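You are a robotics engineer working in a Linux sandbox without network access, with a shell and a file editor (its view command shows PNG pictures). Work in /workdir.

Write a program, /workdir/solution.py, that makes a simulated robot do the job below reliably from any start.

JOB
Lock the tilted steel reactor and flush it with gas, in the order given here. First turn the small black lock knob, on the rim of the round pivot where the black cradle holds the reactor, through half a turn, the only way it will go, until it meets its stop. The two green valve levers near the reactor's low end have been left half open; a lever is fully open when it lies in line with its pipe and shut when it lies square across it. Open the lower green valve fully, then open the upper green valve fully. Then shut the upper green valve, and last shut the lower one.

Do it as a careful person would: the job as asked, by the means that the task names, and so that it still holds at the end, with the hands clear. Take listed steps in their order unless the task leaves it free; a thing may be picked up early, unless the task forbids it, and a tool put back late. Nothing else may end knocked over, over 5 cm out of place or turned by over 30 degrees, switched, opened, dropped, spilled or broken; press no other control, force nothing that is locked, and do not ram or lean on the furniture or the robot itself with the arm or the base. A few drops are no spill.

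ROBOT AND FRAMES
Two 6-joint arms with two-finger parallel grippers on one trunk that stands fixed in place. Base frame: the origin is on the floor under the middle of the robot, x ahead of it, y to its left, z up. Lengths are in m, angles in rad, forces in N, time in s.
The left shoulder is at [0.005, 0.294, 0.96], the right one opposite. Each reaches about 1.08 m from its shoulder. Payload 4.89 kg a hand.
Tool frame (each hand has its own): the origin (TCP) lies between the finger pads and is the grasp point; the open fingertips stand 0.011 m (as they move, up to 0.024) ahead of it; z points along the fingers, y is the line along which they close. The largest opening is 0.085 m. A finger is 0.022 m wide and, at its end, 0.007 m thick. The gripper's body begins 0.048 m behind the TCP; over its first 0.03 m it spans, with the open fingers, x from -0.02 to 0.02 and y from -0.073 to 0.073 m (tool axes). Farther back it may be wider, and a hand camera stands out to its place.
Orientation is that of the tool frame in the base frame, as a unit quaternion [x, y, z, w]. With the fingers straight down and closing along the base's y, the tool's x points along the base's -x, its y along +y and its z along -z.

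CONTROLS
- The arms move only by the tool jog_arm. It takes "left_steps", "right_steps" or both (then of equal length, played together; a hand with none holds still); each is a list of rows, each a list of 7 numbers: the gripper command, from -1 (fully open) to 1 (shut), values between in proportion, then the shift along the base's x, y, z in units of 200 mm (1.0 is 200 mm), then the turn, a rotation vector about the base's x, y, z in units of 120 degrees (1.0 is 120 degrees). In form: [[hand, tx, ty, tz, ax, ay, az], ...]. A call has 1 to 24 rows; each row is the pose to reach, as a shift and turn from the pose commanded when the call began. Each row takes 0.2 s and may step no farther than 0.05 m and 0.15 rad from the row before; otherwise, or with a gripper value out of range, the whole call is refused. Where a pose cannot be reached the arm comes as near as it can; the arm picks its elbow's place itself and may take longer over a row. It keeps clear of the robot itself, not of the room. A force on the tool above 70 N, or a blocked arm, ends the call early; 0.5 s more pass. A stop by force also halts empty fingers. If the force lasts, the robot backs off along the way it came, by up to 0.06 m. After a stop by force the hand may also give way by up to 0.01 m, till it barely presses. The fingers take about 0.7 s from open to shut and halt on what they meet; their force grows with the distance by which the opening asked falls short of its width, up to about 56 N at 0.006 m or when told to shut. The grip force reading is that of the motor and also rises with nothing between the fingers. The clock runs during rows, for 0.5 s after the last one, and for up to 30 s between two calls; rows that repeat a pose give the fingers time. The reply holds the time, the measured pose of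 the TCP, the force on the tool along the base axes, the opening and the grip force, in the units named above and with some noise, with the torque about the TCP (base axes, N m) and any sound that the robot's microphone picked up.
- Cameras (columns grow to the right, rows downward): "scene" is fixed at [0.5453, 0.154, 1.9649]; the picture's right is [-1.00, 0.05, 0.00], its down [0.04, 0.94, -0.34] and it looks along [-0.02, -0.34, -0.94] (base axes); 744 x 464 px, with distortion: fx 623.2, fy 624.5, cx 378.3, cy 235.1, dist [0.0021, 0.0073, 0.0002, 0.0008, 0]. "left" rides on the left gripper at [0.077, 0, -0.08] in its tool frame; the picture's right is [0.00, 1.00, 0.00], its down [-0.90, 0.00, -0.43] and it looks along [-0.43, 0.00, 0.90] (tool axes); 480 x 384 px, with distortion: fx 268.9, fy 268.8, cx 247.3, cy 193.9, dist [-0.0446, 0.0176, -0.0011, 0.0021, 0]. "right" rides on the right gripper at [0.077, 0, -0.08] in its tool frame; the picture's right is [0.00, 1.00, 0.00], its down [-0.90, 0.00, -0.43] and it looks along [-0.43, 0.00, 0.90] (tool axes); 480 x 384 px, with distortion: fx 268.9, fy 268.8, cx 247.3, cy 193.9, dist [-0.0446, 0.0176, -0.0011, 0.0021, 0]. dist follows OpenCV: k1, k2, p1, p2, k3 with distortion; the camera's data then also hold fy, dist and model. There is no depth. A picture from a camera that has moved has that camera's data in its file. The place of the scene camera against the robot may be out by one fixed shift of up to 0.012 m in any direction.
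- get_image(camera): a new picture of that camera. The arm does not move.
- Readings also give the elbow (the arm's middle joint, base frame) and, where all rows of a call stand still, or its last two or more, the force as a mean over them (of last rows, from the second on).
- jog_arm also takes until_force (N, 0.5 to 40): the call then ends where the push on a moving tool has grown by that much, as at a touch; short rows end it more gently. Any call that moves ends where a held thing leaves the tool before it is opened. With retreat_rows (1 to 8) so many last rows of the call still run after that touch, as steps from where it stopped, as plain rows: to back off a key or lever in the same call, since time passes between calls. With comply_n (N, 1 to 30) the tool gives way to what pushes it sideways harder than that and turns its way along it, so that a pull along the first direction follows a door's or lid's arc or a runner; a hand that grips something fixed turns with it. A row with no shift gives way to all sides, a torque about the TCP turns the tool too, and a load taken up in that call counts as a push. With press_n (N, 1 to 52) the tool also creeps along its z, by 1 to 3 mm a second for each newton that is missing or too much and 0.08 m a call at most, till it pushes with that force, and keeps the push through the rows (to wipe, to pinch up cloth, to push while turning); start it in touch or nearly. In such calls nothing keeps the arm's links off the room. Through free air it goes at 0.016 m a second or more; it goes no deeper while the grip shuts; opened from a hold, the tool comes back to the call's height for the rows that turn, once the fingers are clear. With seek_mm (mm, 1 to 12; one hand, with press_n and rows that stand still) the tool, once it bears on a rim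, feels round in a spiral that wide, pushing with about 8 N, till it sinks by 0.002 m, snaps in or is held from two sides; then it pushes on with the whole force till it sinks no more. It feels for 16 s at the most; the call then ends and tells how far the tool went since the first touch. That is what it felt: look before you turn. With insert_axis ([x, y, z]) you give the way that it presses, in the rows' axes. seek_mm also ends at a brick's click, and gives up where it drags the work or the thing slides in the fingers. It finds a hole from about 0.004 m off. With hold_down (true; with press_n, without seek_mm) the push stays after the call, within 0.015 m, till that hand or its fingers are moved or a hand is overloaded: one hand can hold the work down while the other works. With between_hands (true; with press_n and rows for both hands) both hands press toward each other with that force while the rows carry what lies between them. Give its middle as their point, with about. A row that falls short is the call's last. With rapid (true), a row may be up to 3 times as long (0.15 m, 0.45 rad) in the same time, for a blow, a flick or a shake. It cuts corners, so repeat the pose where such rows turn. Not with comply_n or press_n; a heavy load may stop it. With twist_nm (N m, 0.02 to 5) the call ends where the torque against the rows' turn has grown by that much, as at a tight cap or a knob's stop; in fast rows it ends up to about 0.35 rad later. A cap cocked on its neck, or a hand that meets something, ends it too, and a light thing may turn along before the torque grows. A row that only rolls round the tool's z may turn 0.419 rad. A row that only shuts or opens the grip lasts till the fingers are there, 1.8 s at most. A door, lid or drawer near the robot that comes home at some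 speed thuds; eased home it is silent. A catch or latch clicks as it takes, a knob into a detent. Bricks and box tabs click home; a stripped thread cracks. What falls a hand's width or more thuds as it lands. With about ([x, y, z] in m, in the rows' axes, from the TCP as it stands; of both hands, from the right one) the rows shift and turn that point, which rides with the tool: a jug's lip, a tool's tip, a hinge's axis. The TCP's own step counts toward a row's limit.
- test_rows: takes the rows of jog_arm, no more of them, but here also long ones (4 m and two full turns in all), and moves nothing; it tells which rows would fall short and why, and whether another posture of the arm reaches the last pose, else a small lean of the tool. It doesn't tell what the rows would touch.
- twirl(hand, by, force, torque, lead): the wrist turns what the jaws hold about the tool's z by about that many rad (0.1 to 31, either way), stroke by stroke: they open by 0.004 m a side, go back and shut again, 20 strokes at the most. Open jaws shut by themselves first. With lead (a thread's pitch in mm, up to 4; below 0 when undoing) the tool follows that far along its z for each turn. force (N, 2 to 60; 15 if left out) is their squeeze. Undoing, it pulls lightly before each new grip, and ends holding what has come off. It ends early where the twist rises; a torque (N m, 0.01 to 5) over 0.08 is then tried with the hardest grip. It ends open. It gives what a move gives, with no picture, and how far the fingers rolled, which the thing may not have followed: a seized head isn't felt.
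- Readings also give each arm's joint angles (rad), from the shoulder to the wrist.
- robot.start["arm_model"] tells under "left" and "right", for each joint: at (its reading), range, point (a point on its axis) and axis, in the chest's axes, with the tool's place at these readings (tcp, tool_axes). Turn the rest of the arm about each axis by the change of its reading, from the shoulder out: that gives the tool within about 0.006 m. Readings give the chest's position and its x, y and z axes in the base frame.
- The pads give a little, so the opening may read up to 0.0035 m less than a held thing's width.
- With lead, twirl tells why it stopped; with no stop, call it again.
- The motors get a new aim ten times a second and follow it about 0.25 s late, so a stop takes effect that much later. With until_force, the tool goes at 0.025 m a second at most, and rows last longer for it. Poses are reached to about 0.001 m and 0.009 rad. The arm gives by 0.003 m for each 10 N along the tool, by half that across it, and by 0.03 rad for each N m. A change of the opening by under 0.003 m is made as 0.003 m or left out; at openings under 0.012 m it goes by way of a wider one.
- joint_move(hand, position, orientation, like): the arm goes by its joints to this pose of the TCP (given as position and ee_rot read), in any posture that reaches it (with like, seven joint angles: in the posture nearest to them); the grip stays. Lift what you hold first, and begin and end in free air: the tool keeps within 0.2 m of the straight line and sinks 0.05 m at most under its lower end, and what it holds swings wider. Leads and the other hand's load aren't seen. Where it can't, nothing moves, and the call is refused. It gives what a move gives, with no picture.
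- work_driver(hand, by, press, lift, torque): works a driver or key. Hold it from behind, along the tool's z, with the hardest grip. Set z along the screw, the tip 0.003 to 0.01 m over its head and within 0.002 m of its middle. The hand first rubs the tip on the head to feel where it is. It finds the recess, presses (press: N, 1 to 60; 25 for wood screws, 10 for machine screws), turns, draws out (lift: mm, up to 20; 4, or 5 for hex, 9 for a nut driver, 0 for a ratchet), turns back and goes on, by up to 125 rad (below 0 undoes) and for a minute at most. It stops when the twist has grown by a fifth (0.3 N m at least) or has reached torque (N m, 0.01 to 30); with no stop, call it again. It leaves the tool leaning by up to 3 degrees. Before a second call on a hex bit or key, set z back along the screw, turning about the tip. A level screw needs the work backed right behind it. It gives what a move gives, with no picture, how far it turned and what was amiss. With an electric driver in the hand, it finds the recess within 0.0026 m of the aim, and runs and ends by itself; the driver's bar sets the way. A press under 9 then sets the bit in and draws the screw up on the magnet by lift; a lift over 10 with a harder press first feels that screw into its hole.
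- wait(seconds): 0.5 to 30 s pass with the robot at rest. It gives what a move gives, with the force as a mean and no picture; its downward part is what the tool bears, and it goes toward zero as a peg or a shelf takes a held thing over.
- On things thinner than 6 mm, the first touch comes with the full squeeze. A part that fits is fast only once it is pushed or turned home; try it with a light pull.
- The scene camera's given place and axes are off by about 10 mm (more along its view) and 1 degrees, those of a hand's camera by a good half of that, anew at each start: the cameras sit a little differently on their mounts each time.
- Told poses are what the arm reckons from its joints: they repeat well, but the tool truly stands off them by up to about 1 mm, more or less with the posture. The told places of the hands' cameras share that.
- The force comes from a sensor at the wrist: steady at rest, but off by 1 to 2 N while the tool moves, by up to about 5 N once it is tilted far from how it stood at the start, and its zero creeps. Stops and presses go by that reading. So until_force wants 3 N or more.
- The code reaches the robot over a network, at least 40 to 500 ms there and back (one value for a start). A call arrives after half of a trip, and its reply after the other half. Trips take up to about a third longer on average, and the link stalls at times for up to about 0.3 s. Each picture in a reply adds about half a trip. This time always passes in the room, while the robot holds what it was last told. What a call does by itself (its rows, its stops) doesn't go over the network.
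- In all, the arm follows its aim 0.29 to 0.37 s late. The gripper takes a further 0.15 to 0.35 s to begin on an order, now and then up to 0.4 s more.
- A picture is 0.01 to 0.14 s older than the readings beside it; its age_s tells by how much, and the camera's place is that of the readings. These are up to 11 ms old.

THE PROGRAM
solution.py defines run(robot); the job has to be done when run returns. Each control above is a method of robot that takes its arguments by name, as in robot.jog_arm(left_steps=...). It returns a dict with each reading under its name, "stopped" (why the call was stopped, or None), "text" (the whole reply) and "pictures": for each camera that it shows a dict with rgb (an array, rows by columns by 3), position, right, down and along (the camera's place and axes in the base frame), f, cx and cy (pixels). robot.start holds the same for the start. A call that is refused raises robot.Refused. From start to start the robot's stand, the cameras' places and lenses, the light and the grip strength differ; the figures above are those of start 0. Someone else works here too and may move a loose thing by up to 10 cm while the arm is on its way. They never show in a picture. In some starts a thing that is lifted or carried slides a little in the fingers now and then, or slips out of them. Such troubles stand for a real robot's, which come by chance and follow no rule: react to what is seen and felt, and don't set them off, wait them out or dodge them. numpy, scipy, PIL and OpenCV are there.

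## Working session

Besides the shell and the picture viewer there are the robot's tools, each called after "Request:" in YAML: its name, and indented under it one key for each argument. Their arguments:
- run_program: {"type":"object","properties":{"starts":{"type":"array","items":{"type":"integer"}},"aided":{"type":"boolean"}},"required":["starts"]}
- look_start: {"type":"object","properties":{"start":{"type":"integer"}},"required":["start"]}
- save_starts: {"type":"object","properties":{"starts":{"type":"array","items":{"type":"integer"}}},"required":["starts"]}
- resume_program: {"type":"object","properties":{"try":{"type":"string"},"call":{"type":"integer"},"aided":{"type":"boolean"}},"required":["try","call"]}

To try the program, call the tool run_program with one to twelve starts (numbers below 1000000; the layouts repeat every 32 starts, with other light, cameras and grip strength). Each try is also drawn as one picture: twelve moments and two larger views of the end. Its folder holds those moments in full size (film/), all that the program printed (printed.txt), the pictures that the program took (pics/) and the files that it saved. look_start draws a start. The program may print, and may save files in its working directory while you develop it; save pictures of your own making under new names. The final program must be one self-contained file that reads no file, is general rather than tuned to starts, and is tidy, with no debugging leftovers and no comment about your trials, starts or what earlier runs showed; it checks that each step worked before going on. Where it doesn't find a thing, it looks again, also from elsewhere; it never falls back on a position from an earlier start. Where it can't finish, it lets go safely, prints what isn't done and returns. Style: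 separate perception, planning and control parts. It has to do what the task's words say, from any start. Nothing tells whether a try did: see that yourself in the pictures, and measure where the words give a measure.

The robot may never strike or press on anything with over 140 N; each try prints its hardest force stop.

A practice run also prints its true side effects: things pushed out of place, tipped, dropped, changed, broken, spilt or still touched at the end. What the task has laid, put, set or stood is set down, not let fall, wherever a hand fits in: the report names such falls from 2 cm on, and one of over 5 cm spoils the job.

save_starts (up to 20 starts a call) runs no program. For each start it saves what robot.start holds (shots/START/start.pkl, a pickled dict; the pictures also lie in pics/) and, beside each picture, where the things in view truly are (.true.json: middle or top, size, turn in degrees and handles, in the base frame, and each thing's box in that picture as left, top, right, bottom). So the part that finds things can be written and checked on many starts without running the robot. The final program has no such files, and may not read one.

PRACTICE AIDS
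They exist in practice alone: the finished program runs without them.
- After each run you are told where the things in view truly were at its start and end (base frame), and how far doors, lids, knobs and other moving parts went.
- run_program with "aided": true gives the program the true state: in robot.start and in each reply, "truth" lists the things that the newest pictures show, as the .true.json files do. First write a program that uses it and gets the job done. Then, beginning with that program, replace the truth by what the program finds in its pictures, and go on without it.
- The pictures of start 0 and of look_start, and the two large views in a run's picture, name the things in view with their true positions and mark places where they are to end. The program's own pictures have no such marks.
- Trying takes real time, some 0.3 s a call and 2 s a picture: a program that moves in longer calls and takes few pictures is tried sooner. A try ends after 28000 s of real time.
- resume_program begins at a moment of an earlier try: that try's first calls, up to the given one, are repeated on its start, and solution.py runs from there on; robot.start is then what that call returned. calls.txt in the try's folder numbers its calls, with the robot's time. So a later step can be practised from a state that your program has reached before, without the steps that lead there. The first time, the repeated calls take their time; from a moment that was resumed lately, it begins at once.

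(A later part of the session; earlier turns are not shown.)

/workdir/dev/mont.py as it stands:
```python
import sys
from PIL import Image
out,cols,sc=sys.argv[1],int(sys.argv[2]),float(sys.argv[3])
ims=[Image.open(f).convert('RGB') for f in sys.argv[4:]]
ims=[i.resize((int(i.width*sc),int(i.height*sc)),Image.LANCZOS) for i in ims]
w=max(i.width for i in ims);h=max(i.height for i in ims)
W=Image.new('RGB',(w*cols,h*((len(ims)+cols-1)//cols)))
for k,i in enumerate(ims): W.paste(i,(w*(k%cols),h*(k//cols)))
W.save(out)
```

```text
truly, at the start (base frame, m): tilt lock knob middle [0.591, -0.086, 1.234], turned to 180.0 degrees (shut 0.0, open 180.0); lower green vent valve middle [0.659, 0.064, 1.117], turned to 45.0 degrees (shut 0.0, open 90.0); upper green gas valve middle [0.644, 0.006, 1.205], turned to 45.0 degrees (shut 0.0, open 90.0); white sensor tube middle [0.612, -0.049, 1.298]; cream water tube middle [0.579, 0.288, 1.261]; transmitter cable middle [0.64, -0.089, 1.288]; blue gas tube middle [0.631, 0.261, 1.418]; white water tube middle [0.63, 0.27, 1.269]; thin white tube middle [0.655, 0.195, 1.219]; black sensor cable middle [0.618, -0.069, 1.165]; black mains lead middle [0.69, 0.194, 1.225]; grey data cable middle [0.672, 0.187, 1.15]; white thermocouple wire middle [0.547, -0.139, 1.011]; flow meter cable middle [0.634, -0.139, 1.055]; steel reactor middle [0.761, -0.196, 1.256], turned to -2.9 degrees (shut -4.0, open 8.0); level pump cover middle [0.626, 0.372, 1.101], turned to 0.0 degrees (shut 0.0, open 100.0)
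truly, at the end (base frame, m): tilt lock knob middle [0.591, -0.086, 1.234], turned to -0.0 degrees (shut 0.0, open 180.0); lower green vent valve middle [0.662, 0.073, 1.116], turned to -0.0 degrees (shut 0.0, open 90.0); upper green gas valve middle [0.643, 0.002, 1.198], turned to -0.0 degrees (shut 0.0, open 90.0); grey data cable middle [0.673, 0.187, 1.15]; thin white tube middle [0.656, 0.195, 1.219]; black sensor cable middle [0.627, -0.061, 1.164]; cream water tube middle [0.579, 0.288, 1.261]; black mains lead middle [0.69, 0.194, 1.225]; white water tube middle [0.63, 0.27, 1.269]; blue vent tube middle [0.628, 0.176, 0.918]; white sensor tube middle [0.617, -0.049, 1.298]; white thermocouple wire middle [0.547, -0.139, 1.011]; white signal wire middle [0.663, 0.076, 0.897]; flow meter cable middle [0.634, -0.138, 1.052]; transmitter cable middle [0.64, -0.09, 1.288]; black manifold cable middle [0.667, 0.094, 0.861]
truly, parts that move: tilt lock knob turns from 0 (shut) to 180 (open) degrees: 180 at the start, -0 to 180 on the way, -0 at the end; lower green vent valve turns from 0 (shut) to 90 (open) degrees: 45 at the start, -0 to 90 on the way, -0 at the end; upper green gas valve turns from 0 (shut) to 90 (open) degrees: 45 at the start, -0 to 90 on the way, -0 at the end; steel reactor turns from -4 (shut) to 8 (open) degrees: -2.9 at the start, -2.9 to -2.9 on the way, -2.9 at the end; level pump cover turns from 0 (shut) to 100 (open) degrees: 0 at the start, 0 to 0 on the way, 0 at the end; black sample valve wheel turns from 0 (shut) to 180 (open) degrees: 0 at the start, 0 to 0 on the way, 0 at the end; red mains switch turns from 0 (shut) to 90 (open) degrees: 0 at the start, 0 to 0 on the way, 0 at the end; level pump switch turns from -12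 (shut) to 12 (open) degrees: -12 at the start, -12 to -12 on the way, -12 at the end
Done: find the valves and the lock knob.
Done: lock the reactor.
Done: open the lower green valve.
Done: open the upper green valve.
Done: let the gas flow.
Done: shut the upper green valve.
Done: shut the lower green valve.

start 640364: the program ran to its end; ended at 372 s after 190 calls; force stops 0; side effects: none; picture: runs/017_start640364/film.png
truly, at the start (base frame, m): tilt lock knob middle [0.641, -0.136, 1.234], turned to 180.0 degrees (shut 0.0, open 180.0); lower green vent valve middle [0.709, 0.014, 1.117], turned to 45.0 degrees (shut 0.0, open 90.0); upper green gas valve middle [0.694, -0.044, 1.205], turned to 45.0 degrees (shut 0.0, open 90.0); cream water tube middle [0.629, 0.238, 1.261]; white sensor tube middle [0.662, -0.099, 1.298]; blue gas tube middle [0.681, 0.211, 1.418]; white water tube middle [0.68, 0.22, 1.269]; transmitter cable middle [0.69, -0.139, 1.288]; thin white tube middle [0.705, 0.145, 1.219]; black sensor cable middle [0.668, -0.119, 1.165]; black mains lead middle [0.74, 0.144, 1.225]; grey data cable middle [0.722, 0.137, 1.15]; white pump hose middle [0.612, 0.482, 1.311]; white thermocouple wire middle [0.597, -0.189, 1.011]; level pump switch middle [0.716, 0.32, 1.172], turned to -12.0 degrees (shut -12.0, open 12.0); level pump cover middle [0.676, 0.322, 1.101], turned to 0.0 degrees (shut 0.0, open 100.0)
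truly, at the end (base frame, m): tilt lock knob middle [0.641, -0.136, 1.234], turned to -0.0 degrees (shut 0.0, open 180.0); lower green vent valve middle [0.712, 0.023, 1.116], turned to -0.0 degrees (shut 0.0, open 90.0); upper green gas valve middle [0.693, -0.048, 1.198], turned to -0.0 degrees (shut 0.0, open 90.0); grey data cable middle [0.723, 0.137, 1.15]; thin white tube middle [0.705, 0.145, 1.219]; black sensor cable middle [0.677, -0.112, 1.164]; cream water tube middle [0.629, 0.238, 1.261]; black mains lead middle [0.74, 0.144, 1.225]; white water tube middle [0.68, 0.22, 1.269]; blue vent tube middle [0.678, 0.126, 0.918]; white sensor tube middle [0.667, -0.1, 1.298]; white thermocouple wire middle [0.597, -0.19, 1.011]; level pump cover middle [0.676, 0.322, 1.101], turned to 0.0 degrees (shut 0.0, open 100.0); white signal wire middle [0.713, 0.026, 0.897]; flow meter cable middle [0.683, -0.188, 1.052]; transmitter cable middle [0.69, -0.139, 1.288]
truly, parts that move: tilt lock knob turns from 0 (shut) to 180 (open) degrees: 180 at the start, -0 to 180 on the way, -0 at the end; lower green vent valve turns from 0 (shut) to 90 (open) degrees: 45 at the start, -0 to 90 on the way, -0 at the end; upper green gas valve turns from 0 (shut) to 90 (open) degrees: 45 at the start, -0 to 90 on the way, -0 at the end; level pump switch turns from -12 (shut) to 12 (open) degrees: -12 at the start, -12 to -12 on the way, -12 at the end; level pump cover turns from 0 (shut) to 100 (open) degrees: 0 at the start, 0 to 0 on the way, 0 at the end; level pump rotor turns from 0 (shut) to 360 (open) degrees: 0 at the start, 0 to 0 on the way, 0 at the end; red mains switch turns from 0 (shut) to 90 (open) degrees: 0 at the start, 0 to 0 on the way, 0 at the end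; carbon dioxide float slides from 0 (shut) to 75 (open) mm: -0 at the start, -0 to -0 on the way, -0 at the end
Done: find the valves and the lock knob.
Done: lock the reactor.
Done: open the lower green valve.
Done: open the upper green valve.
Done: let the gas flow.
Done: shut the upper green valve.
Done: shut the lower green valve.

start 960013: the program ran to its end; ended at 291 s after 162 calls; force stops 0; side effects: none; picture: runs/017_start960013/film.png
truly, at the start (base frame, m): tilt lock knob middle [0.591, -0.086, 1.234], turned to 180.0 degrees (shut 0.0, open 180.0); lower green vent valve middle [0.659, 0.064, 1.117], turned to 45.0 degrees (shut 0.0, open 90.0); upper green gas valve middle [0.644, 0.006, 1.205], turned to 45.0 degrees (shut 0.0, open 90.0); white sensor tube middle [0.612, -0.049, 1.298]; transmitter cable middle [0.64, -0.089, 1.288]; cream water tube middle [0.579, 0.288, 1.261]; blue gas tube middle [0.631, 0.261, 1.418]; black sensor cable middle [0.618, -0.069, 1.165]; white water tube middle [0.63, 0.27, 1.269]; thin white tube middle [0.655, 0.195, 1.219]; white thermocouple wire middle [0.547, -0.139, 1.011]; black mains lead middle [0.69, 0.194, 1.225]; red mains switch middle [0.647, 0.369, 1.246], turned to 0.0 degrees (shut 0.0, open 90.0); flow meter cable middle [0.634, -0.139, 1.055]; grey data cable middle [0.672, 0.187, 1.15]; steel reactor middle [0.761, -0.196, 1.256], turned to -2.9 degrees (shut -4.0, open 8.0)
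truly, at the end (base frame, m): tilt lock knob middle [0.591, -0.086, 1.234], turned to -0.0 degrees (shut 0.0, open 180.0); lower green vent valve middle [0.662, 0.073, 1.116], turned to -0.0 degrees (shut 0.0, open 90.0); upper green gas valve middle [0.643, 0.002, 1.198], turned to -0.0 degrees (shut 0.0, open 90.0); grey data cable middle [0.673, 0.187, 1.15]; thin white tube middle [0.655, 0.195, 1.219]; black sensor cable middle [0.625, -0.061, 1.164]; cream water tube middle [0.579, 0.288, 1.261]; black mains lead middle [0.69, 0.194, 1.225]; white water tube middle [0.63, 0.27, 1.269]; blue vent tube middle [0.628, 0.176, 0.918]; white sensor tube middle [0.615, -0.05, 1.298]; white thermocouple wire middle [0.547, -0.139, 1.011]; white signal wire middle [0.663, 0.076, 0.897]; level pump cover middle [0.626, 0.373, 1.101], turned to 0.0 degrees (shut 0.0, open 100.0); level pump rotor middle [0.635, 0.372, 1.1], turned to 0.0 degrees (shut 0.0, open 360.0); transmitter cable middle [0.64, -0.089, 1.288]
truly, parts that move: tilt lock knob turns from 0 (shut) to 180 (open) degrees: 180 at the start, -0 to 180 on the way, -0 at the end; lower green vent valve turns from 0 (shut) to 90 (open) degrees: 45 at the start, -0 to 90 on the way, -0 at the end; upper green gas valve turns from 0 (shut) to 90 (open) degrees: 45 at the start, -0 to 90 on the way, -0 at the end; red mains switch turns from 0 (shut) to 90 (open) degrees: 0 at the start, 0 to 0 on the way, 0 at the end; steel reactor turns from -4 (shut) to 8 (open) degrees: -2.9 at the start, -2.9 to -2.9 on the way, -2.9 at the end; level pump switch turns from -12 (shut) to 12 (open) degrees: -12 at the start, -12 to -12 on the way, -12 at the end; black sample valve wheel turns from 0 (shut) to 180 (open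) degrees: 0 at the start, 0 to 0 on the way, 0 at the end; level pump cover turns from 0 (shut) to 100 (open) degrees: 0 at the start, 0 to 0 on the way, 0 at the end
Done: find the valves and the lock knob.
Done: lock the reactor.
Done: open the lower green valve.
Done: open the upper green valve.
Done: let the gas flow.
Done: shut the upper green valve.
Done: shut the lower green valve.

start 138274: the program ran to its end; ended at 296 s after 162 calls; force stops 0; side effects: none; picture: runs/017_start138274/film.png
truly, at the start (base frame, m): tilt lock knob middle [0.641, -0.086, 1.234], turned to 180.0 degrees (shut 0.0, open 180.0); lower green vent valve middle [0.709, 0.064, 1.117], turned to 45.0 degrees (shut 0.0, open 90.0); upper green gas valve middle [0.694, 0.006, 1.205], turned to 45.0 degrees (shut 0.0, open 90.0); cream water tube middle [0.629, 0.288, 1.261]; white sensor tube middle [0.662, -0.049, 1.298]; transmitter cable middle [0.69, -0.089, 1.288]; blue gas tube middle [0.681, 0.261, 1.418]; white water tube middle [0.68, 0.27, 1.269]; black sensor cable middle [0.668, -0.069, 1.165]; thin white tube middle [0.705, 0.195, 1.219]; red mains switch middle [0.697, 0.369, 1.246], turned to 0.0 degrees (shut 0.0, open 90.0); white thermocouple wire middle [0.597, -0.139, 1.011]; black mains lead middle [0.74, 0.194, 1.225]; grey data cable middle [0.722, 0.187, 1.15]; flow meter cable middle [0.684, -0.139, 1.055]; white pump hose middle [0.612, 0.532, 1.311]
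truly, at the end (base frame, m): tilt lock knob middle [0.641, -0.086, 1.234], turned to -0.0 degrees (shut 0.0, open 180.0); lower green vent valve middle [0.712, 0.073, 1.116], turned to -0.0 degrees (shut 0.0, open 90.0); upper green gas valve middle [0.693, 0.002, 1.198], turned to -0.0 degrees (shut 0.0, open 90.0); grey data cable middle [0.723, 0.187, 1.15]; thin white tube middle [0.705, 0.195, 1.219]; black sensor cable middle [0.674, -0.061, 1.164]; cream water tube middle [0.629, 0.288, 1.261]; black mains lead middle [0.74, 0.194, 1.225]; white water tube middle [0.68, 0.27, 1.269]; blue vent tube middle [0.678, 0.176, 0.918]; white sensor tube middle [0.663, -0.05, 1.298]; white thermocouple wire middle [0.597, -0.14, 1.011]; white signal wire middle [0.713, 0.076, 0.897]; level pump cover middle [0.676, 0.372, 1.101], turned to 0.0 degrees (shut 0.0, open 100.0); level pump rotor middle [0.685, 0.372, 1.1], turned to 0.0 degrees (shut 0.0, open 360.0); flow meter cable middle [0.683, -0.138, 1.052]
truly, parts that move: tilt lock knob turns from 0 (shut) to 180 (open) degrees: 180 at the start, -0 to 180 on the way, -0 at the end; lower green vent valve turns from 0 (shut) to 90 (open) degrees: 45 at the start, -0 to 90 on the way, -0 at the end; upper green gas valve turns from 0 (shut) to 90 (open) degrees: 45 at the start, -0 to 90 on the way, -0 at the end; red mains switch turns from 0 (shut) to 90 (open) degrees: 0 at the start, 0 to 0 on the way, 0 at the end; carbon dioxide float slides from 0 (shut) to 75 (open) mm: -0 at the start, -0 to -0 on the way, -0 at the end; steel reactor turns from -4 (shut) to 8 (open) degrees: -2.9 at the start, -2.9 to -2.9 on the way, -2.9 at the end; level pump switch turns from -12 (shut) to 12 (open) degrees: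 -12 at the start, -12 to -12 on the way, -12 at the end; sampler ring pin slides from 0 (shut) to 14 (open) mm: -0 at the start, -0 to -0 on the way, -0 at the end
Done: find the valves and the lock knob.
Done: lock the reactor.
Done: open the lower green valve.
Done: open the upper green valve.
Done: let the gas flow.
Done: shut the upper green valve.
Done: shut the lower green valve.

start 31984: the program ran to its end; ended at 343 s after 176 calls; force stops 0; side effects: none; picture: runs/017_start31984/film.png
truly, at the start (base frame, m): tilt lock knob middle [0.591, -0.086, 1.234], turned to 180.0 degrees (shut 0.0, open 180.0); lower green vent valve middle [0.659, 0.064, 1.117], turned to 45.0 degrees (shut 0.0, open 90.0); upper green gas valve middle [0.644, 0.006, 1.205], turned to 45.0 degrees (shut 0.0, open 90.0); white sensor tube middle [0.612, -0.049, 1.298]; cream water tube middle [0.579, 0.288, 1.261]; transmitter cable middle [0.64, -0.089, 1.288]; blue gas tube middle [0.631, 0.261, 1.418]; white water tube middle [0.63, 0.27, 1.269]; thin white tube middle [0.655, 0.195, 1.219]; black sensor cable middle [0.618, -0.069, 1.165]; black mains lead middle [0.69, 0.194, 1.225]; grey data cable middle [0.672, 0.187, 1.15]; red mains switch middle [0.647, 0.369, 1.246], turned to 0.0 degrees (shut 0.0, open 90.0); white thermocouple wire middle [0.547, -0.139, 1.011]; steel reactor middle [0.761, -0.196, 1.256], turned to -2.9 degrees (shut -4.0, open 8.0); level pump switch middle [0.666, 0.37, 1.172], turned to -12.0 degrees (shut -12.0, open 12.0)
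truly, at the end (base frame, m): tilt lock knob middle [0.591, -0.086, 1.234], turned to -0.0 degrees (shut 0.0, open 180.0); lower green vent valve middle [0.662, 0.073, 1.116], turned to -0.0 degrees (shut 0.0, open 90.0); upper green gas valve middle [0.643, 0.002, 1.198], turned to -0.0 degrees (shut 0.0, open 90.0); grey data cable middle [0.673, 0.186, 1.15]; thin white tube middle [0.655, 0.195, 1.219]; black sensor cable middle [0.624, -0.061, 1.164]; cream water tube middle [0.579, 0.288, 1.261]; black mains lead middle [0.69, 0.194, 1.225]; white water tube middle [0.63, 0.27, 1.269]; blue vent tube middle [0.628, 0.176, 0.918]; white sensor tube middle [0.614, -0.049, 1.298]; white thermocouple wire middle [0.547, -0.139, 1.011]; white signal wire middle [0.663, 0.076, 0.897]; level pump cover middle [0.626, 0.372, 1.101], turned to 0.0 degrees (shut 0.0, open 100.0); level pump rotor middle [0.635, 0.372, 1.1], turned to 0.0 degrees (shut 0.0, open 360.0); flow meter cable middle [0.634, -0.138, 1.053]
truly, parts that move: tilt lock knob turns from 0 (shut) to 180 (open) degrees: 180 at the start, -0 to 180 on the way, -0 at the end; lower green vent valve turns from 0 (shut) to 90 (open) degrees: 45 at the start, -0 to 90 on the way, -0 at the end; upper green gas valve turns from 0 (shut) to 90 (open) degrees: 45 at the start, -0 to 90 on the way, -0 at the end; red mains switch turns from 0 (shut) to 90 (open) degrees: 0 at the start, 0 to 0 on the way, 0 at the end; steel reactor turns from -4 (shut) to 8 (open) degrees: -2.9 at the start, -2.9 to -2.9 on the way, -2.9 at the end; level pump switch turns from -12 (shut) to 12 (open) degrees: -12 at the start, -12 to -12 on the way, -12 at the end; level pump cover turns from 0 (shut) to 100 (open) degrees: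 0 at the start, 0 to 0 on the way, 0 at the end; level pump rotor turns from 0 (shut) to 360 (open) degrees: 0 at the start, 0 to 0 on the way, 0 at the end
Done: find the valves and the lock knob.
Done: lock the reactor.
Done: open the lower green valve.
Done: open the upper green valve.
Done: let the gas flow.
Done: shut the upper green valve.
Done: shut the lower green valve.
```

```bash
cd /workdir && cmp solution.py runs/017_start31984/solution.py && echo same && f=($(ls runs/017_start960013/pics/*_left.png | tail -16)) && python3 dev/mont.py /tmp/m.png 4 0.7 ${f[2]} ${f[6]} ${f[10]} ${f[14]} && for d in runs/017_*; do echo -n "$(grep -c get_image $d/calls.txt)/$(wc -l < $d/calls.txt) "; done
```

```text
same
44/162 44/162 44/162 47/176 47/176 50/190 47/176 44/162 44/162 47/176 50/190 44/162 
```

View /tmp/m.png

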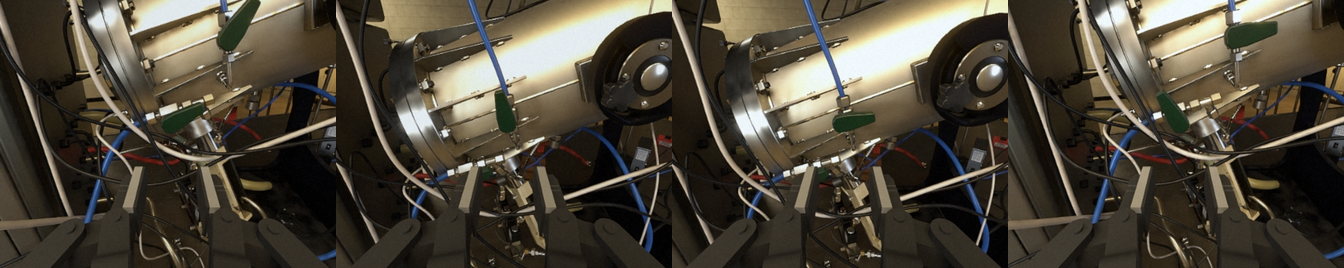

